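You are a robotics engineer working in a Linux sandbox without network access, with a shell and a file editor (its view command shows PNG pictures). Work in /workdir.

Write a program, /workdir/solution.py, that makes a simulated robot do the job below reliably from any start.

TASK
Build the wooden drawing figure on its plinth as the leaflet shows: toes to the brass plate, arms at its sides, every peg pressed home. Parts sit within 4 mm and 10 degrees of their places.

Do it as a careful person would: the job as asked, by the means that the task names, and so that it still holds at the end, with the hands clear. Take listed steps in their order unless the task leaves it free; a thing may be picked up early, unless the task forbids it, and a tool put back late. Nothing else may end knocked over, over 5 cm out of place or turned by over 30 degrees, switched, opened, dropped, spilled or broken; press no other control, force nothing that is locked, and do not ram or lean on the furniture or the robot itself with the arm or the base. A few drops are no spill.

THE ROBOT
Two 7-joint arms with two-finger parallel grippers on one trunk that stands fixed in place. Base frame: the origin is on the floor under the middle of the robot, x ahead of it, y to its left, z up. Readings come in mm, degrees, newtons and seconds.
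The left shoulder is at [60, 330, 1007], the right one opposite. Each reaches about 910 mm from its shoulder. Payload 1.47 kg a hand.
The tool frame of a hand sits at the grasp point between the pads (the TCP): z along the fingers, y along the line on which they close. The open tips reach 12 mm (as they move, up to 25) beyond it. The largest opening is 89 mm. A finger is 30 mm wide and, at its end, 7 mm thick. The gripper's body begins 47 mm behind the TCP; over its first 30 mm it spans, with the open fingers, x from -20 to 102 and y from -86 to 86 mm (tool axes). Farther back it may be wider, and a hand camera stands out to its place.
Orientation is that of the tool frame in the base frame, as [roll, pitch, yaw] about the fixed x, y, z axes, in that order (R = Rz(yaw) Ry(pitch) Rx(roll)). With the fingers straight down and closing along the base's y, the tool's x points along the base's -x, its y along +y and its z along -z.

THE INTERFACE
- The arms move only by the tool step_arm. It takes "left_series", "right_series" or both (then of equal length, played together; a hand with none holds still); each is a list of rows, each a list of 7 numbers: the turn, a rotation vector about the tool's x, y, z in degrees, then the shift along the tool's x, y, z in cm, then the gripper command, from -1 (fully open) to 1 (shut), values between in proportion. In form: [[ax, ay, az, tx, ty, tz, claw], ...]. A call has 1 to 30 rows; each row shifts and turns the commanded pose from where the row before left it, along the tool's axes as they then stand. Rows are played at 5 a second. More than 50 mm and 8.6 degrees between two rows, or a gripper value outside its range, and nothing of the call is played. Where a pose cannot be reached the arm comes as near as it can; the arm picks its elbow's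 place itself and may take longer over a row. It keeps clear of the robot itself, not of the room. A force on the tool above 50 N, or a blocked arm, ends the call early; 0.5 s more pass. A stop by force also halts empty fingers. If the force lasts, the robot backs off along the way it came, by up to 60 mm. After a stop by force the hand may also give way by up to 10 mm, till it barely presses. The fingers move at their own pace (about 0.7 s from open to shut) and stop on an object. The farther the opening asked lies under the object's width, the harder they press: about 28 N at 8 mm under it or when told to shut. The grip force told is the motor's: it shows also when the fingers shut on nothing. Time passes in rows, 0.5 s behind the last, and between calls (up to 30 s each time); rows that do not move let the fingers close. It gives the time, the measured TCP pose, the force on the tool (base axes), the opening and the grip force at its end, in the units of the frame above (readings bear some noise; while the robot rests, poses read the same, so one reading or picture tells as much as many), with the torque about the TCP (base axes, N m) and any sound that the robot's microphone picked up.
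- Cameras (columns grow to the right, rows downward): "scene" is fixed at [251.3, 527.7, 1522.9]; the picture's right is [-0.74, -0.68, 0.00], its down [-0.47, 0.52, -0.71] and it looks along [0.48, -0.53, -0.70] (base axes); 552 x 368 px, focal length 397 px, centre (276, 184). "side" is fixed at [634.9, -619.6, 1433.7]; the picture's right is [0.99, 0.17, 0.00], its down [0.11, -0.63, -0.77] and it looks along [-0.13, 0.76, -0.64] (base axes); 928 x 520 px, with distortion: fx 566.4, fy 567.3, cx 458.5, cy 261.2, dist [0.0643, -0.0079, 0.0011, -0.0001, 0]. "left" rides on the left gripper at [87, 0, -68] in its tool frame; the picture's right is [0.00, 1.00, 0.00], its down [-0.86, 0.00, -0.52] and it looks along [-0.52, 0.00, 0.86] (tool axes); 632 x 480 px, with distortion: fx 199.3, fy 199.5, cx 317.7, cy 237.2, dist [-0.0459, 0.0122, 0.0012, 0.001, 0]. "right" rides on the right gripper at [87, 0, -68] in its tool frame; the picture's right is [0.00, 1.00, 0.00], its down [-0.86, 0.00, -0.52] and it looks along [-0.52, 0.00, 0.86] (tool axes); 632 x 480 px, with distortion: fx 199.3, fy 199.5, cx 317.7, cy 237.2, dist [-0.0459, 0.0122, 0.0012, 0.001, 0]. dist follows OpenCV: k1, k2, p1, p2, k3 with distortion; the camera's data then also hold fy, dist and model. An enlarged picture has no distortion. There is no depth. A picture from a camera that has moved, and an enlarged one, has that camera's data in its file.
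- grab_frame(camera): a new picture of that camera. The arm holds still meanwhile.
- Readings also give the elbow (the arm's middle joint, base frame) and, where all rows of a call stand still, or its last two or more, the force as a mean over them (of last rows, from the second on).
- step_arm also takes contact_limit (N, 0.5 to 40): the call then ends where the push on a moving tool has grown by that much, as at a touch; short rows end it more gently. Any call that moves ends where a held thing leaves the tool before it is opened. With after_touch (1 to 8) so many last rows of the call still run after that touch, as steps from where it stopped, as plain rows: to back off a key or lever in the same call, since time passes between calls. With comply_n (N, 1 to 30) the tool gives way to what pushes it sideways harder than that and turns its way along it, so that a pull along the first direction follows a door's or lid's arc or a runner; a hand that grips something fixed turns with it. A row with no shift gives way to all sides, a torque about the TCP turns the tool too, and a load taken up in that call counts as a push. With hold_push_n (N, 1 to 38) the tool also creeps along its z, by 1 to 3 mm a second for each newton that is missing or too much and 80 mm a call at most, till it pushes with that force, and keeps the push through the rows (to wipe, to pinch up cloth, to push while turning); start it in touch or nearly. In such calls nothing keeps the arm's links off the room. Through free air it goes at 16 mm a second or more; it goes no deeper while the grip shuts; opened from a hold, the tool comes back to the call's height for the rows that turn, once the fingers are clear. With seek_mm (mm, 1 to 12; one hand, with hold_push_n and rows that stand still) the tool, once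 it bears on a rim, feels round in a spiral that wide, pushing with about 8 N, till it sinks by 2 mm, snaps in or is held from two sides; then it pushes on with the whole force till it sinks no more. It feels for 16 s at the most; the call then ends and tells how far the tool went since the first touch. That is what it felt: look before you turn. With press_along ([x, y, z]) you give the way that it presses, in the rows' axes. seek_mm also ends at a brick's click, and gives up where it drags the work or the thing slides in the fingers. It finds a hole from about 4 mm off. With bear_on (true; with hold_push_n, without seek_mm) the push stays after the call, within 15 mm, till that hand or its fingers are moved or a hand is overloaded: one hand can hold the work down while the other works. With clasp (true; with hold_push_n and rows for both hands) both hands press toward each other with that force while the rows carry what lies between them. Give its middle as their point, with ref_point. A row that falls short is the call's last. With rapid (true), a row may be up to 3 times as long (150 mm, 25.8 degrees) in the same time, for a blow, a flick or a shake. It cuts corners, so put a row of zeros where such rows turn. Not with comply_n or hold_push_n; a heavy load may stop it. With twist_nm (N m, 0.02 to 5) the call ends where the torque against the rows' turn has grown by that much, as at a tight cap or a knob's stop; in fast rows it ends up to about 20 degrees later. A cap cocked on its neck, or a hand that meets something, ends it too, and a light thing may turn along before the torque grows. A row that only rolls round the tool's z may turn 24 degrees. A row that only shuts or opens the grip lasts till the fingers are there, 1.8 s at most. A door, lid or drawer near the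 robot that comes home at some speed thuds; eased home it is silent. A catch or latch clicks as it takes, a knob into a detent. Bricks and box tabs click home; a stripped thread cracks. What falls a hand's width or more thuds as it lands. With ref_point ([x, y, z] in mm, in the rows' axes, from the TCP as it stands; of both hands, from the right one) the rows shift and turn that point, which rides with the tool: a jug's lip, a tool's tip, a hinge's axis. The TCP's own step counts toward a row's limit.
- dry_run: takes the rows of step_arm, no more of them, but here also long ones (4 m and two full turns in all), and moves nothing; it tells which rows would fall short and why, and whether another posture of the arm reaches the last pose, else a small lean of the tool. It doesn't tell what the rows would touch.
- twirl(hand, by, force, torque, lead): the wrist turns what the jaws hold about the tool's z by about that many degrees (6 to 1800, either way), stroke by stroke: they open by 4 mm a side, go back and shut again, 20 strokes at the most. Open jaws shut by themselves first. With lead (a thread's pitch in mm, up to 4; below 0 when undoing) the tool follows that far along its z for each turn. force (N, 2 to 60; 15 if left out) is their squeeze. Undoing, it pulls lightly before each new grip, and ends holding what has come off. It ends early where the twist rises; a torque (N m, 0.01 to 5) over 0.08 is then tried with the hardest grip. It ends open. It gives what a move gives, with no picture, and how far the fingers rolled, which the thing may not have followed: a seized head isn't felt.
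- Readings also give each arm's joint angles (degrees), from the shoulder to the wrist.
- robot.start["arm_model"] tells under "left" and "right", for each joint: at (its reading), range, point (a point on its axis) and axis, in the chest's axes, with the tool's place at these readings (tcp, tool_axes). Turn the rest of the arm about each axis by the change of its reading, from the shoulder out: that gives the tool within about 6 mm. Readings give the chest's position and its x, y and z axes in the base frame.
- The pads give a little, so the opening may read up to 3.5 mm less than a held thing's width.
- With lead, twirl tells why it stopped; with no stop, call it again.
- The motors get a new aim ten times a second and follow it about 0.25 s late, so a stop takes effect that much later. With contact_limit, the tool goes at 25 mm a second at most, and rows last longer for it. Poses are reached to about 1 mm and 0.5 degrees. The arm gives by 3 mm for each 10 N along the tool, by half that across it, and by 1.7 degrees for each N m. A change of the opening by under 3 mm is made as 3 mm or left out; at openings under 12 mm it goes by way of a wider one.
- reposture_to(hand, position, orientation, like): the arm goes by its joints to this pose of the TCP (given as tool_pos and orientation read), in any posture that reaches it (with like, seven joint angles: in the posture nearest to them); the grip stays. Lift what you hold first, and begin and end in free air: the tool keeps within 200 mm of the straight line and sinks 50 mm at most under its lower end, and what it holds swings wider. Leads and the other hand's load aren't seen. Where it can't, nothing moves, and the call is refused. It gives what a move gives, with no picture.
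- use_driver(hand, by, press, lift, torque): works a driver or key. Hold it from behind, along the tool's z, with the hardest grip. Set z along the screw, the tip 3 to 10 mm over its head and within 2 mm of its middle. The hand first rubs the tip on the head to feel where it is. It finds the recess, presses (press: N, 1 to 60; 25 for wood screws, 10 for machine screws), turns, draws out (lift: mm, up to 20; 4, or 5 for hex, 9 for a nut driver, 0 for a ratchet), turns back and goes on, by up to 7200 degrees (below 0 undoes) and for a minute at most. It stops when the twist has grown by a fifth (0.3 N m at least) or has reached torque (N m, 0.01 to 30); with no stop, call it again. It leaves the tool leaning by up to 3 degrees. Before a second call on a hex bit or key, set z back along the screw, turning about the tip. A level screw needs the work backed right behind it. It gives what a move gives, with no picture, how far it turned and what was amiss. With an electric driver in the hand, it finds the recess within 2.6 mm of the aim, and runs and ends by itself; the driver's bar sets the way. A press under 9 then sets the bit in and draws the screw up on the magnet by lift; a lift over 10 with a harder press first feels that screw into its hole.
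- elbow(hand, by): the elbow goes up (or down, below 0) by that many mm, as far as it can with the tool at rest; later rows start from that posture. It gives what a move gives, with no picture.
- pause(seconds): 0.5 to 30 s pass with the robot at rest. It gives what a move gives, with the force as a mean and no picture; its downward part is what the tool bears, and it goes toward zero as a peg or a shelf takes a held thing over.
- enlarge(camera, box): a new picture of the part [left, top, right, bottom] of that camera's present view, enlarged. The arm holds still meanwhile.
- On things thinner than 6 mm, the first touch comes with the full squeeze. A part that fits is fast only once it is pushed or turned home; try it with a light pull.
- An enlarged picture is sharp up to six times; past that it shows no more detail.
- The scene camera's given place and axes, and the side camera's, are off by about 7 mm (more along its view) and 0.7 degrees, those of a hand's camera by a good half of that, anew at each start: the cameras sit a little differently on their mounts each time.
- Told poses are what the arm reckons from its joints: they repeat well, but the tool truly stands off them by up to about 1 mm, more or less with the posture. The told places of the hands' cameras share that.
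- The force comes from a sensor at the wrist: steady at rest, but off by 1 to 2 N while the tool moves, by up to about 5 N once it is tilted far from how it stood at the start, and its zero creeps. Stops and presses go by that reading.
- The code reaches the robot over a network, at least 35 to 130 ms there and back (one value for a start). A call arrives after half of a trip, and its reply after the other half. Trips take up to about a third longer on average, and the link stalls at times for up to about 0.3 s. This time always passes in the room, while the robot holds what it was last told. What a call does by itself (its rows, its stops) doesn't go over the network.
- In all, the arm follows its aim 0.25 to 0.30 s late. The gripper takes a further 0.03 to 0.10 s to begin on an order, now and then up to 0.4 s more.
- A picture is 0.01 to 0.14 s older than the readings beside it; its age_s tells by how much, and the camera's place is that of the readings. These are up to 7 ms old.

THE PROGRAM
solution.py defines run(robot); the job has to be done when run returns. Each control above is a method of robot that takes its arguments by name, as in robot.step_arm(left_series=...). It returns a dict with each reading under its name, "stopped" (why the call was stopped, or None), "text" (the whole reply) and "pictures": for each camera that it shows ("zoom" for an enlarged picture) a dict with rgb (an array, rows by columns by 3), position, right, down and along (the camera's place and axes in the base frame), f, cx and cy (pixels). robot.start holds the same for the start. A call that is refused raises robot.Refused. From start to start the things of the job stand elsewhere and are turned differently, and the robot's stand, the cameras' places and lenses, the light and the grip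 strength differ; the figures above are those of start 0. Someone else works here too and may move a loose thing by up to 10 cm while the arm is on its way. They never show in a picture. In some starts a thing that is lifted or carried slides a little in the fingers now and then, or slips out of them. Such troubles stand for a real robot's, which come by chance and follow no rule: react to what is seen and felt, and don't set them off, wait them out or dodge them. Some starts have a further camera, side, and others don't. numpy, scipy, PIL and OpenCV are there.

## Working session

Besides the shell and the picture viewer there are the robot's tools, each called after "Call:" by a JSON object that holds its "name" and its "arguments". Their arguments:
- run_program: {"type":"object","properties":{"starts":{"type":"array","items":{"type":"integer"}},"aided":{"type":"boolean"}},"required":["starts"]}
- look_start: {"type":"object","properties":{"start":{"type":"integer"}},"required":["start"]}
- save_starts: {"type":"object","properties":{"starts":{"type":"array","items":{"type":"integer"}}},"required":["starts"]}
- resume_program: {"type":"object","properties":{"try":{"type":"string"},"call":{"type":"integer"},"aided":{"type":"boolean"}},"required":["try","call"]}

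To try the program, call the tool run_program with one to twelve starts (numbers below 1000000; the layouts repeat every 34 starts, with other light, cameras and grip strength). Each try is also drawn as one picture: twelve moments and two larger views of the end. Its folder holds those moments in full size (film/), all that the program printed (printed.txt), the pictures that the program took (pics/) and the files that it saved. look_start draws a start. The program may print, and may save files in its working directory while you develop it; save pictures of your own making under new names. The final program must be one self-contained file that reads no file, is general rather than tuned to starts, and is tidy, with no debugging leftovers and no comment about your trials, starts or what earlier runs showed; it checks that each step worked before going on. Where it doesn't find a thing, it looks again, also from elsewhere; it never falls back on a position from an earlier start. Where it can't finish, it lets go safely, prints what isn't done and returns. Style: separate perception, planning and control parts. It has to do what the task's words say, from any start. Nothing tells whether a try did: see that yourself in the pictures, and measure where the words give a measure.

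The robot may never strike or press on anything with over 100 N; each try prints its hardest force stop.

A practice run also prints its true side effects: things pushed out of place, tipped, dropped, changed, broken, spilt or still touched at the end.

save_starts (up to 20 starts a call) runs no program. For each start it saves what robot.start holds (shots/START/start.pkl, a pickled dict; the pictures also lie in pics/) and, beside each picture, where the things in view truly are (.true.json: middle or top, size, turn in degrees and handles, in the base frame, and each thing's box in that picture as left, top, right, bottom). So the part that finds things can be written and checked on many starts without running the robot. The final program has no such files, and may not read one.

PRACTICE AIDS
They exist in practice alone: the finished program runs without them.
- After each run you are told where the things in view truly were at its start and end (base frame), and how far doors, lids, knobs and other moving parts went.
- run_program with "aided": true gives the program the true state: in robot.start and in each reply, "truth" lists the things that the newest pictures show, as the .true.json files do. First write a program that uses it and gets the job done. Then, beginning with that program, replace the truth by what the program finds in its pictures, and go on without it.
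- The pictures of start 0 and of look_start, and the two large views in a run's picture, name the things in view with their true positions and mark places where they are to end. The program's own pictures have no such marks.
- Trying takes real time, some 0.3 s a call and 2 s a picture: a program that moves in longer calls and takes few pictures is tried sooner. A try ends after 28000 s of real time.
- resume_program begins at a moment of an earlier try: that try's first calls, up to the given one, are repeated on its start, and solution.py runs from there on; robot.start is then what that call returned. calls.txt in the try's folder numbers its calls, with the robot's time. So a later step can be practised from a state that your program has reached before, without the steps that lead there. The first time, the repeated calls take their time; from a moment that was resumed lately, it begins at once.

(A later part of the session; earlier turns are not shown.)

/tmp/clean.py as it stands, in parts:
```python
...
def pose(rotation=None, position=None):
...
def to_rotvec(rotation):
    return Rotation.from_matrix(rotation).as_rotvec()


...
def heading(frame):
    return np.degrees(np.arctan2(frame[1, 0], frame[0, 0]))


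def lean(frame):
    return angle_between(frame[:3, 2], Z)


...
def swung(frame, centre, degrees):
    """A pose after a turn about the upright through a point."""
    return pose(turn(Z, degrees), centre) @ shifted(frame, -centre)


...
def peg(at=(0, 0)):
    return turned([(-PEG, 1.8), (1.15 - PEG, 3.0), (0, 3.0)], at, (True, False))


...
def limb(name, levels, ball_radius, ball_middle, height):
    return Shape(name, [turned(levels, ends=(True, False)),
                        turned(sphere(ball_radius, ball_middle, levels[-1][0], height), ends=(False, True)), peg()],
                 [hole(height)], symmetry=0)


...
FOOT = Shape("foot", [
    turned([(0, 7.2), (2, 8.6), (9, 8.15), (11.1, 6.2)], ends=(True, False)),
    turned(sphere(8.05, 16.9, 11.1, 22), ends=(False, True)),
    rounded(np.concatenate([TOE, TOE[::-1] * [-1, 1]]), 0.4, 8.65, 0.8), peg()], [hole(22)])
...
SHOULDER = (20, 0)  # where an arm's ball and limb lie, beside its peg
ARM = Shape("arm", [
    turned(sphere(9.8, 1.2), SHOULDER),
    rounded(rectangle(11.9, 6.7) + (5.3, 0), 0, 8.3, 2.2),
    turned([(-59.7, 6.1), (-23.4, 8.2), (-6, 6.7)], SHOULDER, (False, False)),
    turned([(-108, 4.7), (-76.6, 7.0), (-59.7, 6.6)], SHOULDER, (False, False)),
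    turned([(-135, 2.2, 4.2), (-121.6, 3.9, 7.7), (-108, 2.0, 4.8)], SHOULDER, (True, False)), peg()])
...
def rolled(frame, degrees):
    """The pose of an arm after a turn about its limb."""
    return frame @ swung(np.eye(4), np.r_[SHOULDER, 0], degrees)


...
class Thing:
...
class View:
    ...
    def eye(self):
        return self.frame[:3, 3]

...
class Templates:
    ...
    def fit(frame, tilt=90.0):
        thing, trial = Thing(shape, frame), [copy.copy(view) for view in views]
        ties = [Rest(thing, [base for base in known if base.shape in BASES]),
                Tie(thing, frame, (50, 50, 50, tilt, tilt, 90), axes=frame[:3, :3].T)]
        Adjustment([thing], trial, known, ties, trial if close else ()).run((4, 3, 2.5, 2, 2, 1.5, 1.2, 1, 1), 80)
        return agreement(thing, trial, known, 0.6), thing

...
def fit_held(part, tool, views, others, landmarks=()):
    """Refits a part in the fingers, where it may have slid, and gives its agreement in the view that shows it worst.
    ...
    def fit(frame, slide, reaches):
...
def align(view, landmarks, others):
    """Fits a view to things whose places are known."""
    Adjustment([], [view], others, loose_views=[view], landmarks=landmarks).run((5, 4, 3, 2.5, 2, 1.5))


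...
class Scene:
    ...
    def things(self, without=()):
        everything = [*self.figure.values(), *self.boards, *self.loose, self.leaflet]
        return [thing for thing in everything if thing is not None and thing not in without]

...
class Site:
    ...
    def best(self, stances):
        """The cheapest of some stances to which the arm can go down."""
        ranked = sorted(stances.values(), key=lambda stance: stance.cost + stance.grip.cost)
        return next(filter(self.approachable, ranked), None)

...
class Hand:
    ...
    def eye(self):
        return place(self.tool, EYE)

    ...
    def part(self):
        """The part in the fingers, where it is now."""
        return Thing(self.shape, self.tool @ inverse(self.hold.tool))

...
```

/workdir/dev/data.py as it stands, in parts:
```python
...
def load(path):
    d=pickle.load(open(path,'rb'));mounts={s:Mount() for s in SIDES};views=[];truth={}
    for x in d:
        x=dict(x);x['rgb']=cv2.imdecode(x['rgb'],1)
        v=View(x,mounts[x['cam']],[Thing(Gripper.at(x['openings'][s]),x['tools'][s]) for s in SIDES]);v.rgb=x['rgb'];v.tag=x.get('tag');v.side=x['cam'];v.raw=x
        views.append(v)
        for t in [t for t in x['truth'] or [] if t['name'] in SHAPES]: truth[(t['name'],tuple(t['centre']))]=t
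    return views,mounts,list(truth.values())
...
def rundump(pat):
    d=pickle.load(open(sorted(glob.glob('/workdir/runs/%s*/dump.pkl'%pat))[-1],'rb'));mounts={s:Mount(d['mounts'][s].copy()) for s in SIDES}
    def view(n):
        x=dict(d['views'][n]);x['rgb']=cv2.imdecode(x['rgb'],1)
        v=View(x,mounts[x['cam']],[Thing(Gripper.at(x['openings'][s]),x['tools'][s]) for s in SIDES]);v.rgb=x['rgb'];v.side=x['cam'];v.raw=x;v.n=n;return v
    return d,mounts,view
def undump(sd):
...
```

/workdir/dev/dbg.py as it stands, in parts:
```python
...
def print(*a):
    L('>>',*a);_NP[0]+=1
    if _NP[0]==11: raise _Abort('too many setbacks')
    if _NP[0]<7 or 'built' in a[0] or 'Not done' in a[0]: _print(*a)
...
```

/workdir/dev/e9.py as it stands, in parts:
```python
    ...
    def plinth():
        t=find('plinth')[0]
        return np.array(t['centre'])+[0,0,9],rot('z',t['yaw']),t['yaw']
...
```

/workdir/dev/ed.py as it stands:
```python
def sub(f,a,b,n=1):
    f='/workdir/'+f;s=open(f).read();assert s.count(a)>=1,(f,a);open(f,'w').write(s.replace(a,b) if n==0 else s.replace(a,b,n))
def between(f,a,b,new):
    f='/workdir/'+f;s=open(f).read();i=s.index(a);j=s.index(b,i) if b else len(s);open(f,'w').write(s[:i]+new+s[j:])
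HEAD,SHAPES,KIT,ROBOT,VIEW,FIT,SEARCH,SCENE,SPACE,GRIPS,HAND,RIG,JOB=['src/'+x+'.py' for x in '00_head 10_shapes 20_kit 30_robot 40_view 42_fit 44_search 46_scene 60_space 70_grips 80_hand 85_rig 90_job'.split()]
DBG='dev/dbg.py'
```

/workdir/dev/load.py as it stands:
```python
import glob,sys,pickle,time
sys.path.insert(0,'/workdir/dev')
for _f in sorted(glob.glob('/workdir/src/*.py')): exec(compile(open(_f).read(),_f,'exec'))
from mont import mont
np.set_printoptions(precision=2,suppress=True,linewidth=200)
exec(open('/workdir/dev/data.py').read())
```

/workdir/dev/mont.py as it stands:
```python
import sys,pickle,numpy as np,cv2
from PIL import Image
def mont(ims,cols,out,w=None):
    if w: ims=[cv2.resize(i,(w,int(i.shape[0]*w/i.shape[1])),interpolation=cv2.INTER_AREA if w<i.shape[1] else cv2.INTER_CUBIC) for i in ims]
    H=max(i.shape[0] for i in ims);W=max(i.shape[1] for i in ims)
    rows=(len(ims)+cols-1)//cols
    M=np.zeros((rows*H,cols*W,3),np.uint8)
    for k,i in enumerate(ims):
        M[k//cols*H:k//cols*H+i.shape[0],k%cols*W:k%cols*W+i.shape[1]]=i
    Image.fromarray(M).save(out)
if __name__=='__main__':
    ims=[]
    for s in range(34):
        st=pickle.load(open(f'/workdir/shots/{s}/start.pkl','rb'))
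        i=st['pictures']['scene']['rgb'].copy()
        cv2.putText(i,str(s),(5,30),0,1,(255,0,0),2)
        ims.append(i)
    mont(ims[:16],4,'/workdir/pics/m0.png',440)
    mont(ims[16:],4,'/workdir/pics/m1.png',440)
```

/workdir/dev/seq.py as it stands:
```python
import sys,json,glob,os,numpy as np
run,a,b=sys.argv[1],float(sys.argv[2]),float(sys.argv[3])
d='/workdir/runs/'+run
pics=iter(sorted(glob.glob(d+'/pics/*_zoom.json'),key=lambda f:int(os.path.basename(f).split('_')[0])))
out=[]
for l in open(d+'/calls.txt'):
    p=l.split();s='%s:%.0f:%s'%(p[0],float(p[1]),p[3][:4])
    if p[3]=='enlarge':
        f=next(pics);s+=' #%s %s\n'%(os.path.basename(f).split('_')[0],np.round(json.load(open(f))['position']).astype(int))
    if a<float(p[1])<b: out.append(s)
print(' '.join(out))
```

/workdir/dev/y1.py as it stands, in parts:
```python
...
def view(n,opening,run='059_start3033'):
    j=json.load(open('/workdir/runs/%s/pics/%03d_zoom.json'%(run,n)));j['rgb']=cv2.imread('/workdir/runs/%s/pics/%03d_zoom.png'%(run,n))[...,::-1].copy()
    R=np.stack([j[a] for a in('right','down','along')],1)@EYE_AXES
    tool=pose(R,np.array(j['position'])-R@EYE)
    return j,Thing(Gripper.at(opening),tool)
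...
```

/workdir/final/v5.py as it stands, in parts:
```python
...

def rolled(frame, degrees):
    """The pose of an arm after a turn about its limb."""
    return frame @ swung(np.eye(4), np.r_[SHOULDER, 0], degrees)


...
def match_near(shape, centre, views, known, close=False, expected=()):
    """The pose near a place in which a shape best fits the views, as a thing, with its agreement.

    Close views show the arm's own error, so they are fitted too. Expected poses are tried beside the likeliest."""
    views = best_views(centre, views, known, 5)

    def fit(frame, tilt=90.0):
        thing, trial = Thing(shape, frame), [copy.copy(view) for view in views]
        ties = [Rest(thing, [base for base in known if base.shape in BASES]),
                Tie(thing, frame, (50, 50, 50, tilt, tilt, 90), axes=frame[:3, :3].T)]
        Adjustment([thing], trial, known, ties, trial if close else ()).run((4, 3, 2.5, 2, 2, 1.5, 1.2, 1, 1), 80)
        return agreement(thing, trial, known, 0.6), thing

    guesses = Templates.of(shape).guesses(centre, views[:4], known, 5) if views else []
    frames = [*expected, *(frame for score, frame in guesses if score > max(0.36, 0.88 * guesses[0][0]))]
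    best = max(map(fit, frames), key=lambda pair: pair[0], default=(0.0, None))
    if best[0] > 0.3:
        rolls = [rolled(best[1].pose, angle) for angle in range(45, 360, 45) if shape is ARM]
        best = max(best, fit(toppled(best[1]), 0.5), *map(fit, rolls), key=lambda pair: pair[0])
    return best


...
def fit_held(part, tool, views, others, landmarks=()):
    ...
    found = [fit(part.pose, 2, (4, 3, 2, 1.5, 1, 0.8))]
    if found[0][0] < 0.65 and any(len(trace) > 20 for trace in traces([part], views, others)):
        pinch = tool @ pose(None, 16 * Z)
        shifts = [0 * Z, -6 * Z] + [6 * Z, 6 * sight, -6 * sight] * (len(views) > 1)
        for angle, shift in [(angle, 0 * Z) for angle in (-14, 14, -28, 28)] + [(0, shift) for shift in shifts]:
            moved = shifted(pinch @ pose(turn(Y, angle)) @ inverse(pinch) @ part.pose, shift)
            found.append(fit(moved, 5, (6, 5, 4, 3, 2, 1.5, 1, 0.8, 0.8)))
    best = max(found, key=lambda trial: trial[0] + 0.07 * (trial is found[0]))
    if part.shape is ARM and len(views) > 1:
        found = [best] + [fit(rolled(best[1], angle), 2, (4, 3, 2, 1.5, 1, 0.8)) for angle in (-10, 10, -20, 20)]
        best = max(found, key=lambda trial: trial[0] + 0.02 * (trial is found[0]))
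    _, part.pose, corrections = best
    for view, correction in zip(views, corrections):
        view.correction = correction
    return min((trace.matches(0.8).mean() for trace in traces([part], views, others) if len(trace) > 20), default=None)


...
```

```bash
cd /workdir; python3 - <<'E'
exec(open('/workdir/dev/ed.py').read())
sub(KIT,'''def rolled(frame, degrees):
    """The pose of an arm after a turn about its limb."""
    return frame @ swung(np.eye(4), np.r_[SHOULDER, 0], degrees)
''','''def rolled(shape, frame, degrees):
    """The pose of a part after a turn about its round body: an arm's limb, else its peg."""
    return frame @ swung(np.eye(4), np.r_[SHOULDER, 0] * (shape is ARM), degrees)
''')
sub(SEARCH,"rolled(best[1].pose, angle)","rolled(shape, best[1].pose, angle)")
sub(SCENE,'''    if part.shape is ARM and len(views) > 1:
        found = [best] + [fit(rolled(best[1], angle), 2, (4, 3, 2, 1.5, 1, 0.8)) for angle in (-10, 10, -20, 20)]
''','''    if len(views) > 1 and (part.shape is ARM or part.shape is FOOT and best[0] < 0.65):
        found = [best] + [fit(rolled(part.shape, best[1], angle), 2, (4, 3, 2, 1.5, 1, 0.8)) for angle in (-10, 10, -20, 20)]
''')
E
cat > dev/y2.py <<'E'
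exec(open('/workdir/dev/load.py').read())
for path in sorted(sum((glob.glob('/workdir/runs/'+p) for p in sys.argv[1:]),[])):
    run=path.split('/')[-1];d,mounts,view=rundump(run[:-1]+'['+run[-1]+']');out=[]
    for e in d['events']:
        if e[0]!='held' or e[1]!='foot' or len(e[5])<2: continue
        sc=undump(e[6]);views=[view(n) for n in e[5]];part=Thing(FOOT,e[2].copy());fig=list(sc.figure.values())
        near=np.linalg.norm(part.pose[:2,3]-sc.plinth.pose[:2,3])<40 and lean(part.pose)<20 and part.pose[2,3]<800
        if near:
            for v in views[1:]: align(v,fig,sc.things()+[part])
        s=fit_held(part,e[4],views,sc.things(),fig[-2:] if near else ())
        r=np.degrees(to_rotvec(e[3][:3,:3].T@part.pose[:3,:3]))
        tr=d['views'][e[5][0]]['truth'] or []
        f=[a for a in tr if 'foot' in a['name'] and np.linalg.norm(np.array(a['centre'])-part.middle)<12]
        out.append('%s%.2f r%.0f d%.1f'%('' if near else 'h',s or 0,r[2],np.linalg.norm((part.pose-e[3])[:3,3]))+(' [e%.0f]'%((heading(part.pose)-f[0]['yaw']+180)%360-180) if f and near else ''))
    print(run[4:],' | '.join(out),flush=True)
E
python3 dev/y2.py '062_*'
```

```text
start3002 0.76 r-0 d0.0 [e-1] | 0.72 r0 d0.0 [e0] | 0.67 r0 d0.1 [e0] | 0.60 r3 d0.1 [e4] | 0.74 r-0 d0.0 [e1] | 0.85 r0 d0.1 [e0]
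start3004 h0.78 r0 d0.0 | h0.73 r-0 d0.0 | h0.71 r-0 d0.1 | h0.67 r0 d0.1 | 0.76 r-0 d0.0 [e-0] | 0.78 r0 d0.0 [e-0] | 0.79 r-0 d0.1 [e-0] | h0.84 r0 d0.0 | h0.81 r-0 d0.0 | 0.67 r-0 d0.0 [e2] | 0.70 r-0 d0.0 [e-0] | 0.60 r2 d0.4 [e1] | 0.71 r-0 d0.0 [e-0] | 0.79 r0 d0.1 [e-0]
start3006 0.84 r-0 d0.0 [e-0] | 0.82 r-0 d0.0 [e-0] | 0.70 r0 d0.0 [e-1] | 0.68 r0 d0.1 [e1] | 0.81 r0 d0.0 [e-0] | 0.78 r0 d0.0 [e-0]
start3008 0.73 r-0 d0.0 [e4] | 0.73 r-0 d0.0 [e0] | 0.74 r-0 d0.1 [e-1] | h0.82 r-0 d0.1 | h0.85 r0 d0.0 | 0.84 r0 d0.0 [e0] | 0.79 r-0 d0.0 [e0] | 0.74 r-0 d0.0 [e-0]
start3011 0.78 r0 d0.1 [e-0] | 0.81 r-0 d0.2 [e-0] | 0.71 r0 d0.0 [e-1] | 0.75 r0 d0.4 [e-1] | 0.81 r0 d0.2 [e-0] | 0.74 r0 d0.2 [e-0] | 0.69 r-0 d0.0 [e-0] | 0.75 r-0 d0.1 [e-0]
start3033 0.63 r0 d0.0 [e-0] | 0.69 r0 d0.1 [e-0] | 0.70 r0 d0.0 [e-1] | h0.72 r-0 d0.0 | h0.67 r-0 d0.0 | 0.34 r-5 d0.7 [e-9] | 0.62 r-16 d0.3 [e-1] | 0.62 r-7 d1.1 [e0] | 0.61 r-7 d1.3 [e-0] | h0.73 r0 d0.1 | h0.71 r0 d0.0 | 0.71 r-0 d0.1 [e-0] | 0.68 r0 d0.0 [e1] | 0.73 r0 d0.0 [e1]
```

```bash
cd /workdir; cat src/*.py > solution.py; cp solution.py final/v6.py; python3 -m pyflakes solution.py; python3 -c "import ast;ast.parse(open('solution.py').read())"; diff final/v5.py final/v6.py; awk 'length>130' solution.py | wc -l
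```

```text
305,307c305,307
< def rolled(frame, degrees):
<     """The pose of an arm after a turn about its limb."""
<     return frame @ swung(np.eye(4), np.r_[SHOULDER, 0], degrees)
---
> def rolled(shape, frame, degrees):
>     """The pose of a part after a turn about its round body: an arm's limb, else its peg."""
>     return frame @ swung(np.eye(4), np.r_[SHOULDER, 0] * (shape is ARM), degrees)
1039c1039
<         rolls = [rolled(best[1].pose, angle) for angle in range(45, 360, 45) if shape is ARM]
---
>         rolls = [rolled(shape, best[1].pose, angle) for angle in range(45, 360, 45) if shape is ARM]
1102,1103c1102,1103
<     if part.shape is ARM and len(views) > 1:
<         found = [best] + [fit(rolled(best[1], angle), 2, (4, 3, 2, 1.5, 1, 0.8)) for angle in (-10, 10, -20, 20)]
---
>     if len(views) > 1 and (part.shape is ARM or part.shape is FOOT and best[0] < 0.65):
>         found = [best] + [fit(rolled(part.shape, best[1], angle), 2, (4, 3, 2, 1.5, 1, 0.8)) for angle in (-10, 10, -20, 20)]
2625c2625,2627
<         """Lowers the peg into its hole, feeling for the way, and presses on it. Tells whether it went in."""
---
>         """Lowers the peg into its hole, feeling for the way, and presses on it. Tells whether it went in.
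> 
>         A foot may turn in the fingers and an arm held beside its peg may cant, so these are only set in lightly."""
2637c2639,2640
<         if step.shape is not ARM or np.linalg.norm((place(hand.tool, 18 * Z) - peg)[:2]) < 14:
---
>         over_peg = np.linalg.norm((place(hand.tool, 18 * Z) - peg)[:2]) < 14
>         if step.shape not in (FOOT, ARM) or step.shape is ARM and over_peg:
0
python3.13: No module named pyflakes
```

Call:
{"name": "run_program", "arguments": {"starts": [4011,4012,4013,4014,4015,4016,4017,4018,4019,4020,4021,4022]}}

```text
start 4011: the program ran to its end; ended at 1414 s after 1119 calls; force stops 0; side effects: none; picture: runs/063_start4011/film.png
truly, at the start (base frame, mm): figure plinth middle [659.0, 34.0, 749.0], turned -86.0 degrees; wooden pelvis middle [624.0, -112.0, 770.0], turned -86.0 degrees; wooden arm middle [691.0, -119.0, 840.0], turned 94.0 degrees; wooden arm middle [694.0, -178.0, 840.0], turned -86.0 degrees; wooden foot middle [510.0, 306.0, 749.0], turned -74.0 degrees; wooden shin middle [607.0, 271.0, 785.0], turned -93.0 degrees; wooden thigh middle [662.0, 268.0, 786.0], turned -93.0 degrees; wooden foot middle [544.0, 194.0, 764.0], turned -93.0 degrees; wooden shin middle [517.0, 136.0, 749.0], turned -143.0 degrees; wooden thigh middle [603.0, 191.0, 786.0], turned -93.0 degrees; waist ball middle [590.0, -56.0, 752.0], turned 48.0 degrees; wooden chest piece middle [663.0, -251.0, 765.0], turned 10.0 degrees; wooden neck middle [569.0, -156.0, 760.0], turned -86.0 degrees; wooden head middle [572.0, -211.0, 771.0], turned -86.0 degrees; leg board middle [605.0, 231.0, 748.0], turned -93.0 degrees; trunk board middle [627.0, -152.0, 821.0], turned -86.0 degrees
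truly, at the end (base frame, mm): figure plinth middle [659.0, 34.0, 749.0], turned -86.0 degrees; wooden pelvis middle [658.0, 34.0, 923.0], turned -86.0 degrees; wooden arm middle [656.0, 64.0, 956.0], turned 95.0 degrees; wooden arm middle [660.0, 5.0, 956.0], turned -86.0 degrees; wooden foot middle [647.0, 50.0, 765.0], turned -86.0 degrees; wooden shin middle [660.0, 18.0, 808.0], turned -129.0 degrees; wooden thigh middle [657.0, 50.0, 873.0], turned 170.0 degrees; wooden foot middle [649.0, 18.0, 765.0], turned -88.0 degrees; wooden shin middle [657.0, 50.0, 808.0], turned 155.0 degrees; wooden thigh middle [660.0, 18.0, 873.0], turned -115.0 degrees; waist ball middle [658.0, 34.0, 950.0], turned -71.0 degrees; wooden chest piece middle [658.0, 34.0, 991.0], turned 95.0 degrees; wooden neck middle [658.0, 34.0, 1022.0], turned -100.0 degrees; wooden head middle [657.0, 34.0, 1048.0], turned -75.0 degrees
The figure is built.

start 4012: the program ran to its end; ended at 1440 s after 1165 calls; force stops 0; side effects: none; picture: runs/063_start4012/film.png
truly, at the start (base frame, mm): figure plinth middle [665.0, 15.0, 749.0], turned -86.0 degrees; wooden pelvis middle [628.0, -139.0, 770.0], turned -90.0 degrees; wooden arm middle [694.0, -149.0, 840.0], turned 90.0 degrees; wooden arm middle [695.0, -208.0, 840.0], turned -90.0 degrees; wooden foot middle [556.0, 220.0, 764.0], turned -90.0 degrees; wooden shin middle [518.0, 261.0, 749.0], turned 146.0 degrees; wooden thigh middle [670.0, 220.0, 786.0], turned -90.0 degrees; wooden foot middle [553.0, 82.0, 749.0], turned 21.0 degrees; wooden shin middle [670.0, 140.0, 785.0], turned -90.0 degrees; wooden thigh middle [679.0, 283.0, 752.0], turned 53.0 degrees; waist ball middle [601.0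, -33.0, 751.0], turned 106.0 degrees; wooden chest piece middle [629.0, -224.0, 784.0], turned -90.0 degrees; wooden neck middle [571.0, -179.0, 760.0], turned -90.0 degrees; wooden head middle [571.0, -234.0, 771.0], turned -90.0 degrees; leg board middle [615.0, 180.0, 748.0], turned -90.0 degrees; trunk board middle [629.0, -179.0, 821.0], turned -90.0 degrees
truly, at the end (base frame, mm): figure plinth middle [665.0, 15.0, 749.0], turned -86.0 degrees; wooden pelvis middle [665.0, 15.0, 923.0], turned 94.0 degrees; wooden arm middle [663.0, 45.0, 956.0], turned 94.0 degrees; wooden arm middle [667.0, -15.0, 956.0], turned -85.0 degrees; wooden foot middle [655.0, -2.0, 765.0], turned -87.0 degrees; wooden shin middle [664.0, 31.0, 808.0], turned -10.0 degrees; wooden thigh middle [666.0, -1.0, 873.0], turned -115.0 degrees; wooden foot middle [653.0, 30.0, 765.0], turned -86.0 degrees; wooden shin middle [666.0, -1.0, 808.0], turned -116.0 degrees; wooden thigh middle [664.0, 31.0, 873.0], turned 124.0 degrees; waist ball middle [665.0, 15.0, 950.0], turned 9.0 degrees; wooden chest piece middle [665.0, 15.0, 991.0], turned -85.0 degrees; wooden neck middle [665.0, 15.0, 1022.0], turned -116.0 degrees; wooden head middle [665.0, 15.0, 1048.0], turned -71.0 degrees
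The figure is built.

start 4013: the program ran to its end; ended at 1365 s after 1070 calls; force stops 0; side effects: none; picture: runs/063_start4013/film.png
truly, at the start (base frame, mm): figure plinth middle [621.0, -47.0, 749.0], turned 27.0 degrees; wooden pelvis middle [603.0, -204.0, 770.0], turned -83.0 degrees; wooden arm middle [670.0, -206.0, 840.0], turned 97.0 degrees; wooden arm middle [677.0, -265.0, 840.0], turned -83.0 degrees; wooden foot middle [556.0, 170.0, 764.0], turned -90.0 degrees; wooden shin middle [539.0, 251.0, 749.0], turned 175.0 degrees; wooden thigh middle [670.0, 170.0, 786.0], turned -90.0 degrees; wooden foot middle [556.0, 90.0, 764.0], turned -90.0 degrees; wooden shin middle [600.0, 230.0, 749.0], turned 55.0 degrees; wooden thigh middle [692.0, 242.0, 752.0], turned -120.0 degrees; waist ball middle [544.0, -89.0, 751.0], turned -89.0 degrees; wooden chest piece middle [701.0, -332.0, 765.0], turned 41.0 degrees; wooden neck middle [550.0, -251.0, 760.0], turned -83.0 degrees; wooden head middle [558.0, -306.0, 771.0], turned -83.0 degrees; trunk board middle [608.0, -244.0, 821.0], turned -83.0 degrees; leg board middle [615.0, 130.0, 748.0], turned -90.0 degrees
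truly, at the end (base frame, mm): figure plinth middle [621.0, -47.0, 749.0], turned 26.0 degrees; wooden pelvis middle [621.0, -47.0, 923.0], turned 26.0 degrees; wooden arm middle [594.0, -60.0, 956.0], turned -153.0 degrees; wooden arm middle [648.0, -34.0, 956.0], turned 26.0 degrees; wooden foot middle [611.0, -64.0, 765.0], turned 26.0 degrees; wooden shin middle [635.0, -40.0, 808.0], turned -3.0 degrees; wooden thigh middle [635.0, -40.0, 873.0], turned -108.0 degrees; wooden foot middle [641.0, -49.0, 765.0], turned 29.0 degrees; wooden shin middle [607.0, -54.0, 808.0], turned 146.0 degrees; wooden thigh middle [607.0, -54.0, 873.0], turned 147.0 degrees; waist ball middle [621.0, -47.0, 950.0], turned 56.0 degrees; wooden chest piece middle [621.0, -47.0, 991.0], turned -154.0 degrees; wooden neck middle [621.0, -47.0, 1022.0], turned 148.0 degrees; wooden head middle [621.0, -47.0, 1048.0], turned -50.0 degrees
The figure is built.

start 4014: the program ran to its end; ended at 1398 s after 1127 calls; force stops 0; side effects: none; picture: runs/063_start4014/film.png
truly, at the start (base frame, mm): figure plinth middle [589.0, -20.0, 749.0], turned -103.0 degrees; wooden pelvis middle [567.0, -171.0, 770.0], turned -89.0 degrees; wooden arm middle [634.0, -180.0, 840.0], turned 91.0 degrees; wooden arm middle [635.0, -239.0, 840.0], turned -89.0 degrees; wooden foot middle [480.0, 89.0, 749.0], turned -8.0 degrees; wooden shin middle [611.0, 289.0, 749.0], turned 81.0 degrees; wooden thigh middle [620.0, 220.0, 786.0], turned -90.0 degrees; wooden foot middle [506.0, 140.0, 764.0], turned -90.0 degrees; wooden shin middle [620.0, 140.0, 785.0], turned -90.0 degrees; wooden thigh middle [525.0, 281.0, 752.0], turned 57.0 degrees; waist ball middle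 [509.0, -157.0, 763.0], turned -89.0 degrees; wooden chest piece middle [692.0, -300.0, 754.0], turned -35.0 degrees; wooden neck middle [510.0, -212.0, 760.0], turned -89.0 degrees; wooden head middle [512.0, -267.0, 771.0], turned -89.0 degrees; trunk board middle [568.0, -211.0, 821.0], turned -89.0 degrees; leg board middle [565.0, 180.0, 748.0], turned -90.0 degrees
truly, at the end (base frame, mm): figure plinth middle [589.0, -20.0, 749.0], turned -103.0 degrees; wooden pelvis middle [589.0, -20.0, 923.0], turned 78.0 degrees; wooden arm middle [595.0, 9.0, 956.0], turned 78.0 degrees; wooden arm middle [583.0, -50.0, 956.0], turned -100.0 degrees; wooden foot middle [575.0, -33.0, 765.0], turned -105.0 degrees; wooden shin middle [585.0, -36.0, 808.0], turned 31.0 degrees; wooden thigh middle [592.0, -5.0, 873.0], turned -118.0 degrees; wooden foot middle [582.0, -2.0, 765.0], turned -104.0 degrees; wooden shin middle [592.0, -5.0, 808.0], turned -118.0 degrees; wooden thigh middle [585.0, -36.0, 873.0], turned -148.0 degrees; waist ball middle [589.0, -20.0, 950.0], turned 3.0 degrees; wooden chest piece middle [589.0, -20.0, 991.0], turned 78.0 degrees; wooden neck middle [589.0, -20.0, 1022.0], turned -177.0 degrees; wooden head middle [589.0, -20.0, 1048.0], turned -83.0 degrees; trunk board middle [568.0, -211.0, 821.0], turned -89.0 degrees
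The figure is built.

start 4015: the program ran to its end; ended at 1796 s after 1358 calls; force stops 0; side effects: none; picture: runs/063_start4015/film.png
truly, at the start (base frame, mm): figure plinth middle [603.0, 95.0, 749.0], turned 86.0 degrees; wooden pelvis middle [592.0, -55.0, 770.0], turned -74.0 degrees; wooden arm middle [658.0, -46.0, 840.0], turned 106.0 degrees; wooden arm middle [675.0, -103.0, 840.0], turned -74.0 degrees; wooden foot middle [556.0, 320.0, 764.0], turned -90.0 degrees; wooden shin middle [510.0, 358.0, 749.0], turned 166.0 degrees; wooden thigh middle [670.0, 320.0, 786.0], turned -90.0 degrees; wooden foot middle [697.0, 381.0, 749.0], turned 40.0 degrees; wooden shin middle [520.0, 194.0, 749.0], turned -155.0 degrees; wooden thigh middle [615.0, 240.0, 786.0], turned -90.0 degrees; waist ball middle [532.0, -56.0, 763.0], turned -74.0 degrees; wooden chest piece middle [616.0, -136.0, 784.0], turned -74.0 degrees; wooden neck middle [547.0, -109.0, 760.0], turned -74.0 degrees; wooden head middle [563.0, -162.0, 771.0], turned -74.0 degrees; leg board middle [615.0, 280.0, 748.0], turned -90.0 degrees; trunk board middle [603.0, -93.0, 821.0], turned -74.0 degrees
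truly, at the end (base frame, mm): figure plinth middle [603.0, 95.0, 749.0], turned 86.0 degrees; wooden pelvis middle [603.0, 95.0, 923.0], turned -94.0 degrees; wooden arm middle [605.0, 125.0, 956.0], turned 85.0 degrees; wooden arm middle [601.0, 65.0, 956.0], turned -94.0 degrees; wooden foot middle [615.0, 110.0, 765.0], turned 84.0 degrees; wooden shin middle [605.0, 111.0, 808.0], turned -141.0 degrees; wooden thigh middle [602.0, 79.0, 873.0], turned -153.0 degrees; wooden foot middle [613.0, 78.0, 765.0], turned 83.0 degrees; wooden shin middle [602.0, 79.0, 808.0], turned 42.0 degrees; wooden thigh middle [605.0, 111.0, 873.0], turned -125.0 degrees; waist ball middle [603.0, 95.0, 950.0], turned 11.0 degrees; wooden chest piece middle [603.0, 95.0, 991.0], turned -94.0 degrees; wooden neck middle [603.0, 95.0, 1022.0], turned -4.0 degrees; wooden head middle [604.0, 95.0, 1048.0], turned -48.0 degrees
foot: the left arm was held up: stopped (left hand): the held thing left the tool; the commanded pose is now the measured one
waist ball: the left hand was held up: stopped in row 4 (left hand): the held thing left the tool; the commanded pose is now the measured one
The figure is built.

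start 4016: the program ran to its end; ended at 1549 s after 1163 calls; force stops 0; side effects: none; picture: runs/063_start4016/film.png
truly, at the start (base frame, mm): figure plinth middle [595.0, -59.0, 749.0], turned -102.0 degrees; wooden pelvis middle [564.0, -212.0, 770.0], turned -87.0 degrees; wooden arm middle [630.0, -219.0, 840.0], turned 93.0 degrees; wooden arm middle [633.0, -278.0, 840.0], turned -87.0 degrees; wooden foot middle [502.0, 174.0, 764.0], turned -89.0 degrees; wooden shin middle [561.0, 175.0, 785.0], turned -89.0 degrees; wooden thigh middle [616.0, 176.0, 786.0], turned -89.0 degrees; wooden foot middle [458.0, 213.0, 749.0], turned 126.0 degrees; wooden shin middle [459.0, 70.0, 749.0], turned -167.0 degrees; wooden thigh middle [620.0, 239.0, 752.0], turned 81.0 degrees; waist ball middle [453.0, -202.0, 755.0], turned -136.0 degrees; wooden chest piece middle [657.0, -366.0, 754.0], turned 115.0 degrees; wooden neck middle [508.0, -254.0, 760.0], turned -87.0 degrees; wooden head middle [510.0, -309.0, 771.0], turned -87.0 degrees; leg board middle [562.0, 135.0, 748.0], turned -89.0 degrees; figure leaflet middle [781.0, 135.0, 873.0], turned -90.0 degrees
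truly, at the end (base frame, mm): figure plinth middle [595.0, -59.0, 749.0], turned -102.0 degrees; wooden pelvis middle [595.0, -59.0, 923.0], turned 79.0 degrees; wooden arm middle [600.0, -30.0, 956.0], turned 80.0 degrees; wooden arm middle [590.0, -88.0, 956.0], turned -102.0 degrees; wooden foot middle [588.0, -41.0, 765.0], turned -100.0 degrees; wooden shin middle [598.0, -43.0, 808.0], turned -117.0 degrees; wooden thigh middle [598.0, -43.0, 873.0], turned -116.0 degrees; wooden foot middle [581.0, -72.0, 765.0], turned -102.0 degrees; wooden shin middle [592.0, -75.0, 808.0], turned 130.0 degrees; wooden thigh middle [592.0, -75.0, 873.0], turned 65.0 degrees; waist ball middle [595.0, -59.0, 950.0], turned -137.0 degrees; wooden chest piece middle [595.0, -59.0, 991.0], turned 81.0 degrees; wooden neck middle [595.0, -59.0, 1022.0], turned 124.0 degrees; wooden head middle [596.0, -59.0, 1048.0], turned -109.0 degrees; trunk board middle [566.0, -252.0, 821.0], turned -88.0 degrees
The figure is built.

start 4017: the program ran to its end; ended at 1565 s after 1255 calls; force stops 0; side effects: none; picture: runs/063_start4017/film.png
truly, at the start (base frame, mm): figure plinth middle [647.0, 89.0, 749.0], turned -95.0 degrees; wooden pelvis middle [615.0, -60.0, 770.0], turned -90.0 degrees; wooden arm middle [681.0, -70.0, 840.0], turned 90.0 degrees; wooden arm middle [681.0, -130.0, 840.0], turned -90.0 degrees; wooden foot middle [554.0, 167.0, 749.0], turned -115.0 degrees; wooden shin middle [514.0, 341.0, 749.0], turned 157.0 degrees; wooden thigh middle [670.0, 320.0, 786.0], turned -90.0 degrees; wooden foot middle [599.0, 376.0, 750.0], turned 109.0 degrees; wooden shin middle [670.0, 240.0, 785.0], turned -90.0 degrees; wooden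 thigh middle [615.0, 240.0, 786.0], turned -90.0 degrees; waist ball middle [523.0, 9.0, 755.0], turned 62.0 degrees; wooden chest piece middle [646.0, -159.0, 771.0], turned -86.0 degrees; wooden neck middle [522.0, -76.0, 747.0], turned -90.0 degrees; wooden head middle [557.0, -155.0, 771.0], turned -90.0 degrees; leg board middle [615.0, 280.0, 748.0], turned -90.0 degrees; trunk board middle [615.0, -100.0, 821.0], turned -90.0 degrees
truly, at the end (base frame, mm): figure plinth middle [647.0, 89.0, 749.0], turned -95.0 degrees; wooden pelvis middle [646.0, 89.0, 923.0], turned -95.0 degrees; wooden arm middle [649.0, 119.0, 956.0], turned 86.0 degrees; wooden arm middle [644.0, 60.0, 956.0], turned -95.0 degrees; wooden foot middle [637.0, 106.0, 765.0], turned -94.0 degrees; wooden shin middle [645.0, 73.0, 808.0], turned 70.0 degrees; wooden thigh middle [645.0, 73.0, 873.0], turned -157.0 degrees; wooden foot middle [634.0, 74.0, 765.0], turned -96.0 degrees; wooden shin middle [648.0, 105.0, 808.0], turned -94.0 degrees; wooden thigh middle [648.0, 105.0, 873.0], turned -96.0 degrees; waist ball middle [646.0, 89.0, 950.0], turned 147.0 degrees; wooden chest piece middle [646.0, 89.0, 991.0], turned 85.0 degrees; wooden neck middle [646.0, 89.0, 1022.0], turned -131.0 degrees; wooden head middle [646.0, 89.0, 1048.0], turned -81.0 degrees
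The figure is built.

start 4018: the program ran to its end; ended at 1594 s after 1314 calls; force stops 0; side effects: none; picture: runs/063_start4018/film.png
truly, at the start (base frame, mm): figure plinth middle [692.0, 76.0, 749.0], turned -92.0 degrees; wooden pelvis middle [641.0, -74.0, 770.0], turned -82.0 degrees; wooden arm middle [708.0, -76.0, 840.0], turned 98.0 degrees; wooden arm middle [716.0, -134.0, 840.0], turned -82.0 degrees; wooden foot middle [577.0, 193.0, 749.0], turned -18.0 degrees; wooden shin middle [565.0, 350.0, 749.0], turned 152.0 degrees; wooden thigh middle [720.0, 320.0, 786.0], turned -90.0 degrees; wooden foot middle [606.0, 240.0, 764.0], turned -90.0 degrees; wooden shin middle [731.0, 386.0, 749.0], turned 156.0 degrees; wooden thigh middle [615.0, 386.0, 752.0], turned 95.0 degrees; waist ball middle [582.0, -67.0, 763.0], turned -82.0 degrees; wooden chest piece middle [696.0, -214.0, 756.0], turned 98.0 degrees; wooden neck middle [589.0, -122.0, 760.0], turned -82.0 degrees; wooden head middle [597.0, -176.0, 771.0], turned -82.0 degrees; leg board middle [665.0, 280.0, 748.0], turned -90.0 degrees; trunk board middle [647.0, -114.0, 821.0], turned -82.0 degrees
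truly, at the end (base frame, mm): figure plinth middle [691.0, 76.0, 749.0], turned -92.0 degrees; wooden pelvis middle [691.0, 76.0, 923.0], turned -92.0 degrees; wooden arm middle [692.0, 106.0, 956.0], turned 89.0 degrees; wooden arm middle [690.0, 47.0, 956.0], turned -92.0 degrees; wooden foot middle [680.0, 61.0, 765.0], turned -92.0 degrees; wooden shin middle [691.0, 60.0, 808.0], turned -143.0 degrees; wooden thigh middle [692.0, 92.0, 873.0], turned -108.0 degrees; wooden foot middle [681.0, 92.0, 765.0], turned -90.0 degrees; wooden shin middle [692.0, 92.0, 808.0], turned 41.0 degrees; wooden thigh middle [691.0, 60.0, 873.0], turned 28.0 degrees; waist ball middle [691.0, 76.0, 950.0], turned -33.0 degrees; wooden chest piece middle [691.0, 76.0, 991.0], turned -92.0 degrees; wooden neck middle [691.0, 76.0, 1022.0], turned -109.0 degrees; wooden head middle [690.0, 76.0, 1048.0], turned -66.0 degrees
The figure is built.

start 4019: the program ran to its end; ended at 1730 s after 1291 calls; force stops 0; side effects: none; picture: runs/063_start4019/film.png
truly, at the start (base frame, mm): figure plinth middle [610.0, 45.0, 749.0], turned -86.0 degrees; wooden pelvis middle [539.0, -112.0, 770.0], turned -82.0 degrees; wooden arm middle [606.0, -113.0, 840.0], turned 98.0 degrees; wooden arm middle [614.0, -172.0, 840.0], turned -82.0 degrees; wooden foot middle [488.0, 309.0, 764.0], turned -18.0 degrees; wooden shin middle [565.0, 270.0, 785.0], turned -90.0 degrees; wooden thigh middle [620.0, 270.0, 786.0], turned -90.0 degrees; wooden foot middle [516.0, 124.0, 749.0], turned -139.0 degrees; wooden shin middle [620.0, 190.0, 785.0], turned -90.0 degrees; wooden thigh middle [573.0, 328.0, 752.0], turned -63.0 degrees; waist ball middle [480.0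, -105.0, 763.0], turned -82.0 degrees; wooden chest piece middle [550.0, -196.0, 784.0], turned -82.0 degrees; wooden neck middle [487.0, -159.0, 760.0], turned -82.0 degrees; wooden head middle [494.0, -214.0, 771.0], turned -82.0 degrees; trunk board middle [544.0, -152.0, 821.0], turned -82.0 degrees; leg board middle [565.0, 230.0, 748.0], turned -90.0 degrees
truly, at the end (base frame, mm): figure plinth middle [610.0, 45.0, 749.0], turned -86.0 degrees; wooden pelvis middle [610.0, 45.0, 923.0], turned -86.0 degrees; wooden arm middle [608.0, 75.0, 956.0], turned 94.0 degrees; wooden arm middle [612.0, 15.0, 956.0], turned -86.0 degrees; wooden foot middle [598.0, 60.0, 765.0], turned -86.0 degrees; wooden shin middle [611.0, 29.0, 808.0], turned -102.0 degrees; wooden thigh middle [611.0, 29.0, 873.0], turned -116.0 degrees; wooden foot middle [600.0, 29.0, 765.0], turned -89.0 degrees; wooden shin middle [609.0, 61.0, 808.0], turned -102.0 degrees; wooden thigh middle [609.0, 61.0, 873.0], turned -56.0 degrees; waist ball middle [610.0, 45.0, 950.0], turned -56.0 degrees; wooden chest piece middle [610.0, 45.0, 991.0], turned -87.0 degrees; wooden neck middle [610.0, 45.0, 1022.0], turned 125.0 degrees; wooden head middle [610.0, 45.0, 1048.0], turned -132.0 degrees; leg board middle [565.0, 230.0, 748.0], turned -90.0 degrees
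chest: the fingers did not take it as planned
The figure is built.

start 4020: the program ran to its end; ended at 2404 s after 1776 calls; force stops 0; side effects: none; picture: runs/063_start4020/film.png
truly, at the start (base frame, mm): figure plinth middle [710.0, -125.0, 749.0], turned -88.0 degrees; wooden pelvis middle [675.0, -269.0, 770.0], turned -85.0 degrees; wooden arm middle [741.0, -274.0, 840.0], turned 95.0 degrees; wooden arm middle [746.0, -333.0, 840.0], turned -85.0 degrees; wooden foot middle [674.0, 200.0, 749.0], turned -10.0 degrees; wooden shin middle [653.0, 127.0, 785.0], turned -89.0 degrees; wooden thigh middle [708.0, 128.0, 786.0], turned -89.0 degrees; wooden foot middle [596.0, 45.0, 764.0], turned -89.0 degrees; wooden shin middle [588.0, -31.0, 749.0], turned -107.0 degrees; wooden thigh middle [631.0, 193.0, 752.0], turned 58.0 degrees; waist ball middle [616.0, -259.0, 763.0], turned -85.0 degrees; wooden chest piece middle [682.0, -353.0, 784.0], turned -85.0 degrees; wooden neck middle [620.0, -313.0, 760.0], turned -85.0 degrees; wooden head middle [625.0, -368.0, 771.0], turned -85.0 degrees; trunk board middle [678.0, -309.0, 821.0], turned -85.0 degrees; leg board middle [654.0, 87.0, 748.0], turned -89.0 degrees
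truly, at the end (base frame, mm): figure plinth middle [710.0, -125.0, 749.0], turned -88.0 degrees; wooden pelvis middle [700.0, -471.0, 757.0], turned -89.0 degrees; wooden arm middle [741.0, -274.0, 840.0], turned 96.0 degrees; wooden arm middle [747.0, -333.0, 840.0], turned -85.0 degrees; wooden foot middle [698.0, -109.0, 765.0], turned -87.0 degrees; wooden shin middle [710.0, -141.0, 808.0], turned -117.0 degrees; wooden thigh middle [710.0, -141.0, 873.0], turned -118.0 degrees; wooden foot middle [699.0, -140.0, 765.0], turned -90.0 degrees; wooden shin middle [709.0, -109.0, 808.0], turned 92.0 degrees; wooden thigh middle [709.0, -109.0, 873.0], turned 167.0 degrees; waist ball middle [673.0, -471.0, 754.0], turned -120.0 degrees; wooden chest piece middle [682.0, -353.0, 784.0], turned -85.0 degrees; wooden neck middle [620.0, -313.0, 760.0], turned -85.0 degrees; wooden head middle [625.0, -368.0, 771.0], turned -85.0 degrees
waist ball: the figure is not where it was seen
waist ball: the figure is not where it was seen
waist ball: the figure is not where it was seen
waist ball: the figure is not where it was seen
waist ball: the figure is not where it was seen
waist ball: the figure is not where it was seen
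waist ball: the figure is not where it was seen
waist ball: the figure is not where it was seen
waist ball: the figure is not where it was seen
waist ball: the figure is not where it was seen
waist ball: the figure is not where it was seen
waist ball: the figure is not where it was seen
Not done. waist ball: not pressed into its place; chest: not pressed into its place; neck: not pressed into its place; left arm: not pressed into its place; right arm: not pressed into its place; head: not pressed into its place.

start 4021: the program ran to its end; ended at 1458 s after 1114 calls; force stops 0; side effects: none; picture: runs/063_start4021/film.png
truly, at the start (base frame, mm): figure plinth middle [674.0, -11.0, 749.0], turned 16.0 degrees; wooden pelvis middle [665.0, -160.0, 770.0], turned -90.0 degrees; wooden arm middle [731.0, -170.0, 840.0], turned 90.0 degrees; wooden arm middle [731.0, -230.0, 840.0], turned -90.0 degrees; wooden foot middle [605.0, 237.0, 764.0], turned -93.0 degrees; wooden shin middle [764.0, 274.0, 749.0], turned -149.0 degrees; wooden thigh middle [719.0, 230.0, 786.0], turned -93.0 degrees; wooden foot middle [600.0, 157.0, 764.0], turned -93.0 degrees; wooden shin middle [562.0, 284.0, 749.0], turned 158.0 degrees; wooden thigh middle [691.0, 296.0, 752.0], turned 52.0 degrees; waist ball middle [532.0, -139.0, 754.0], turned 30.0 degrees; wooden chest piece middle [669.0, -298.0, 765.0], turned 176.0 degrees; wooden neck middle [570.0, -291.0, 747.0], turned 82.0 degrees; wooden head middle [607.0, -255.0, 771.0], turned -90.0 degrees; leg board middle [662.0, 194.0, 748.0], turned -93.0 degrees; trunk board middle [665.0, -200.0, 821.0], turned -90.0 degrees
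truly, at the end (base frame, mm): figure plinth middle [674.0, -11.0, 749.0], turned 16.0 degrees; wooden pelvis middle [674.0, -11.0, 923.0], turned 15.0 degrees; wooden arm middle [703.0, -3.0, 956.0], turned 16.0 degrees; wooden arm middle [645.0, -18.0, 956.0], turned -164.0 degrees; wooden foot middle [662.0, -25.0, 765.0], turned 19.0 degrees; wooden shin middle [689.0, -6.0, 808.0], turned 122.0 degrees; wooden thigh middle [689.0, -6.0, 873.0], turned -119.0 degrees; wooden foot middle [692.0, -17.0, 765.0], turned 15.0 degrees; wooden shin middle [659.0, -15.0, 808.0], turned 106.0 degrees; wooden thigh middle [659.0, -15.0, 873.0], turned 151.0 degrees; waist ball middle [674.0, -11.0, 950.0], turned 119.0 degrees; wooden chest piece middle [674.0, -10.0, 991.0], turned -165.0 degrees; wooden neck middle [674.0, -10.0, 1022.0], turned -120.0 degrees; wooden head middle [673.0, -10.0, 1048.0], turned -77.0 degrees
The figure is built.

start 4022: the program ran to its end; ended at 1275 s after 997 calls; force stops 0; side effects: none; picture: runs/063_start4022/film.png
truly, at the start (base frame, mm): figure plinth middle [646.0, -21.0, 749.0], turned -122.0 degrees; wooden pelvis middle [615.0, -160.0, 770.0], turned -90.0 degrees; wooden arm middle [681.0, -170.0, 840.0], turned 90.0 degrees; wooden arm middle [681.0, -230.0, 840.0], turned -90.0 degrees; wooden foot middle [556.0, 220.0, 764.0], turned -90.0 degrees; wooden shin middle [515.0, 262.0, 749.0], turned 130.0 degrees; wooden thigh middle [670.0, 220.0, 786.0], turned -90.0 degrees; wooden foot middle [556.0, 140.0, 764.0], turned -90.0 degrees; wooden shin middle [531.0, 82.0, 749.0], turned -142.0 degrees; wooden thigh middle [615.0, 140.0, 786.0], turned -90.0 degrees; waist ball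 middle [557.0, -145.0, 763.0], turned -90.0 degrees; wooden chest piece middle [650.0, -307.0, 756.0], turned -83.0 degrees; wooden neck middle [557.0, -200.0, 760.0], turned -90.0 degrees; wooden head middle [557.0, -255.0, 771.0], turned -90.0 degrees; leg board middle [615.0, 180.0, 748.0], turned -90.0 degrees
truly, at the end (base frame, mm): figure plinth middle [646.0, -21.0, 749.0], turned -122.0 degrees; wooden pelvis middle [645.0, -21.0, 923.0], turned 58.0 degrees; wooden arm middle [661.0, 5.0, 956.0], turned 58.0 degrees; wooden arm middle [630.0, -46.0, 956.0], turned -121.0 degrees; wooden foot middle [645.0, -2.0, 765.0], turned -121.0 degrees; wooden shin middle [654.0, -7.0, 808.0], turned -122.0 degrees; wooden thigh middle [637.0, -35.0, 873.0], turned -3.0 degrees; wooden foot middle [628.0, -29.0, 765.0], turned -122.0 degrees; wooden shin middle [637.0, -35.0, 808.0], turned -167.0 degrees; wooden thigh middle [654.0, -7.0, 873.0], turned -108.0 degrees; waist ball middle [645.0, -21.0, 950.0], turned -62.0 degrees; wooden chest piece middle [645.0, -21.0, 991.0], turned 59.0 degrees; wooden neck middle [645.0, -21.0, 1022.0], turned -62.0 degrees; wooden head middle [645.0, -21.0, 1048.0], turned -62.0 degrees
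The figure is built.
```

```bash
cd /workdir; python3 dev/seq.py 063_start4020 700 1250 | sed -E 's/[0-9]+:[0-9]+:repo //g'
```

```text
522:709:step 523:709:enla #574 [ 495 -110  902]
 524:711:step 525:712:step 526:714:step 527:715:step 528:716:step 529:718:step 530:719:step 531:720:step 532:722:step 533:723:step 534:724:step 535:724:enla #587 [647  -5 981]
 536:724:enla #588 [ 496 -111  903]
 537:727:step 554:754:step 555:754:enla #607 [ 679 -311 1066]
 556:755:step 557:762:step 558:764:step 559:766:step 560:768:step 561:769:step 562:771:step 563:772:enla #616 [ 680 -312 1018]
 571:783:step 572:783:enla #625 [ 710  -82 1067]
 580:794:step 581:795:enla #634 [583 -17 958]
 592:809:step 593:809:enla #647 [ 546 -261  968]
 594:811:step 595:812:step 596:814:step 597:815:step 598:816:step 599:817:step 600:818:step 601:820:step 602:821:step 603:822:step 604:823:step 605:824:step 606:826:step 607:826:enla #661 [ 708  -85 1043]
 608:826:enla #662 [ 546 -261  968]
 609:828:step 610:829:step 611:829:enla #665 [ 546 -261  968]
 612:829:enla #666 [ 708  -85 1098]
 613:832:step 616:835:step 617:835:enla #671 [ 670  -49 1057]
 618:837:step 619:838:step 620:840:step 621:841:step 622:842:step 623:843:step 624:844:step 625:845:step 626:846:step 627:847:step 628:848:step 629:849:step 630:852:step 631:853:step 632:853:enla #687 [ 546 -261  968]
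 633:854:enla #688 [ 670  -50 1056]
 634:859:step 635:860:step 647:876:step 648:877:enla #703 [ 612 -194  915]
 649:878:step 650:881:step 651:882:step 652:884:step 653:885:step 654:885:enla #709 [ 610 -195  908]
 661:896:step 662:896:enla #718 [ 778 -130 1086]
 671:908:step 672:908:enla #728 [ 593  -29 1028]
 681:918:step 682:919:enla #738 [ 593 -226 1028]
 683:922:step 684:924:step 685:926:step 686:926:step 687:928:step 688:929:step 689:930:step 690:931:step 691:933:step 692:934:step 693:934:enla #749 [ 777 -129 1082]
 694:934:enla #750 [ 593 -226 1028]
 702:944:step 703:944:enla #760 [584 -19 988]
 704:946:step 710:956:step 717:964:step 718:964:enla #775 [ 383   56 1035]
 729:978:step 730:978:enla #787 [ 680   79 1094]
 735:984:step 736:984:enla #793 [ 620  323 1061]
 742:992:step 743:992:enla #801 [ 412  411 1036]
 752:1006:step 753:1006:enla #811 [ 392  -77 1069]
 761:1019:step 762:1019:enla #820 [ 597  -88 1078]
 766:1024:step 767:1025:enla #825 [ 648 -302 1082]
 774:1034:step 775:1034:enla #833 [ 438 -411 1077]
 776:1047:enla #834 [ 438 -411 1077]
 782:1057:step 783:1057:enla #842 [ 779 -129 1086]
 792:1068:step 793:1068:enla #852 [ 592  -27 1028]
 801:1078:step 802:1078:enla #861 [ 593 -224 1028]
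 803:1080:step 811:1093:step 816:1099:step 817:1099:enla #876 [ 405   65 1057]
 825:1110:step 826:1110:enla #886 [ 621  100 1132]
 830:1116:step 831:1116:enla #891 [ 676  361 1089]
 837:1126:step 838:1126:enla #898 [ 391  407 1016]
 847:1139:step 848:1139:enla #908 [ 388  -47 1110]
 855:1149:step 856:1150:enla #916 [ 667 -102 1094]
 860:1156:step 861:1156:enla #921 [ 676 -301 1115]
 866:1162:step 867:1163:enla #928 [ 428 -393 1072]
 868:1174:enla #929 [ 428 -393 1072]
 873:1183:step 874:1183:enla #935 [ 778 -129 1087]
 883:1194:step 884:1194:enla #945 [ 593  -28 1029]
 893:1205:step 894:1205:enla #955 [ 593 -224 1029]
 895:1207:step 903:1220:step 909:1227:step 910:1227:enla #972 [ 442   94 1012]
 920:1241:step 921:1241:enla #983 [ 598  108 1113]
 925:1246:step 926:1246:enla #988 [ 693  335 1052]
 928:1249:repo
```

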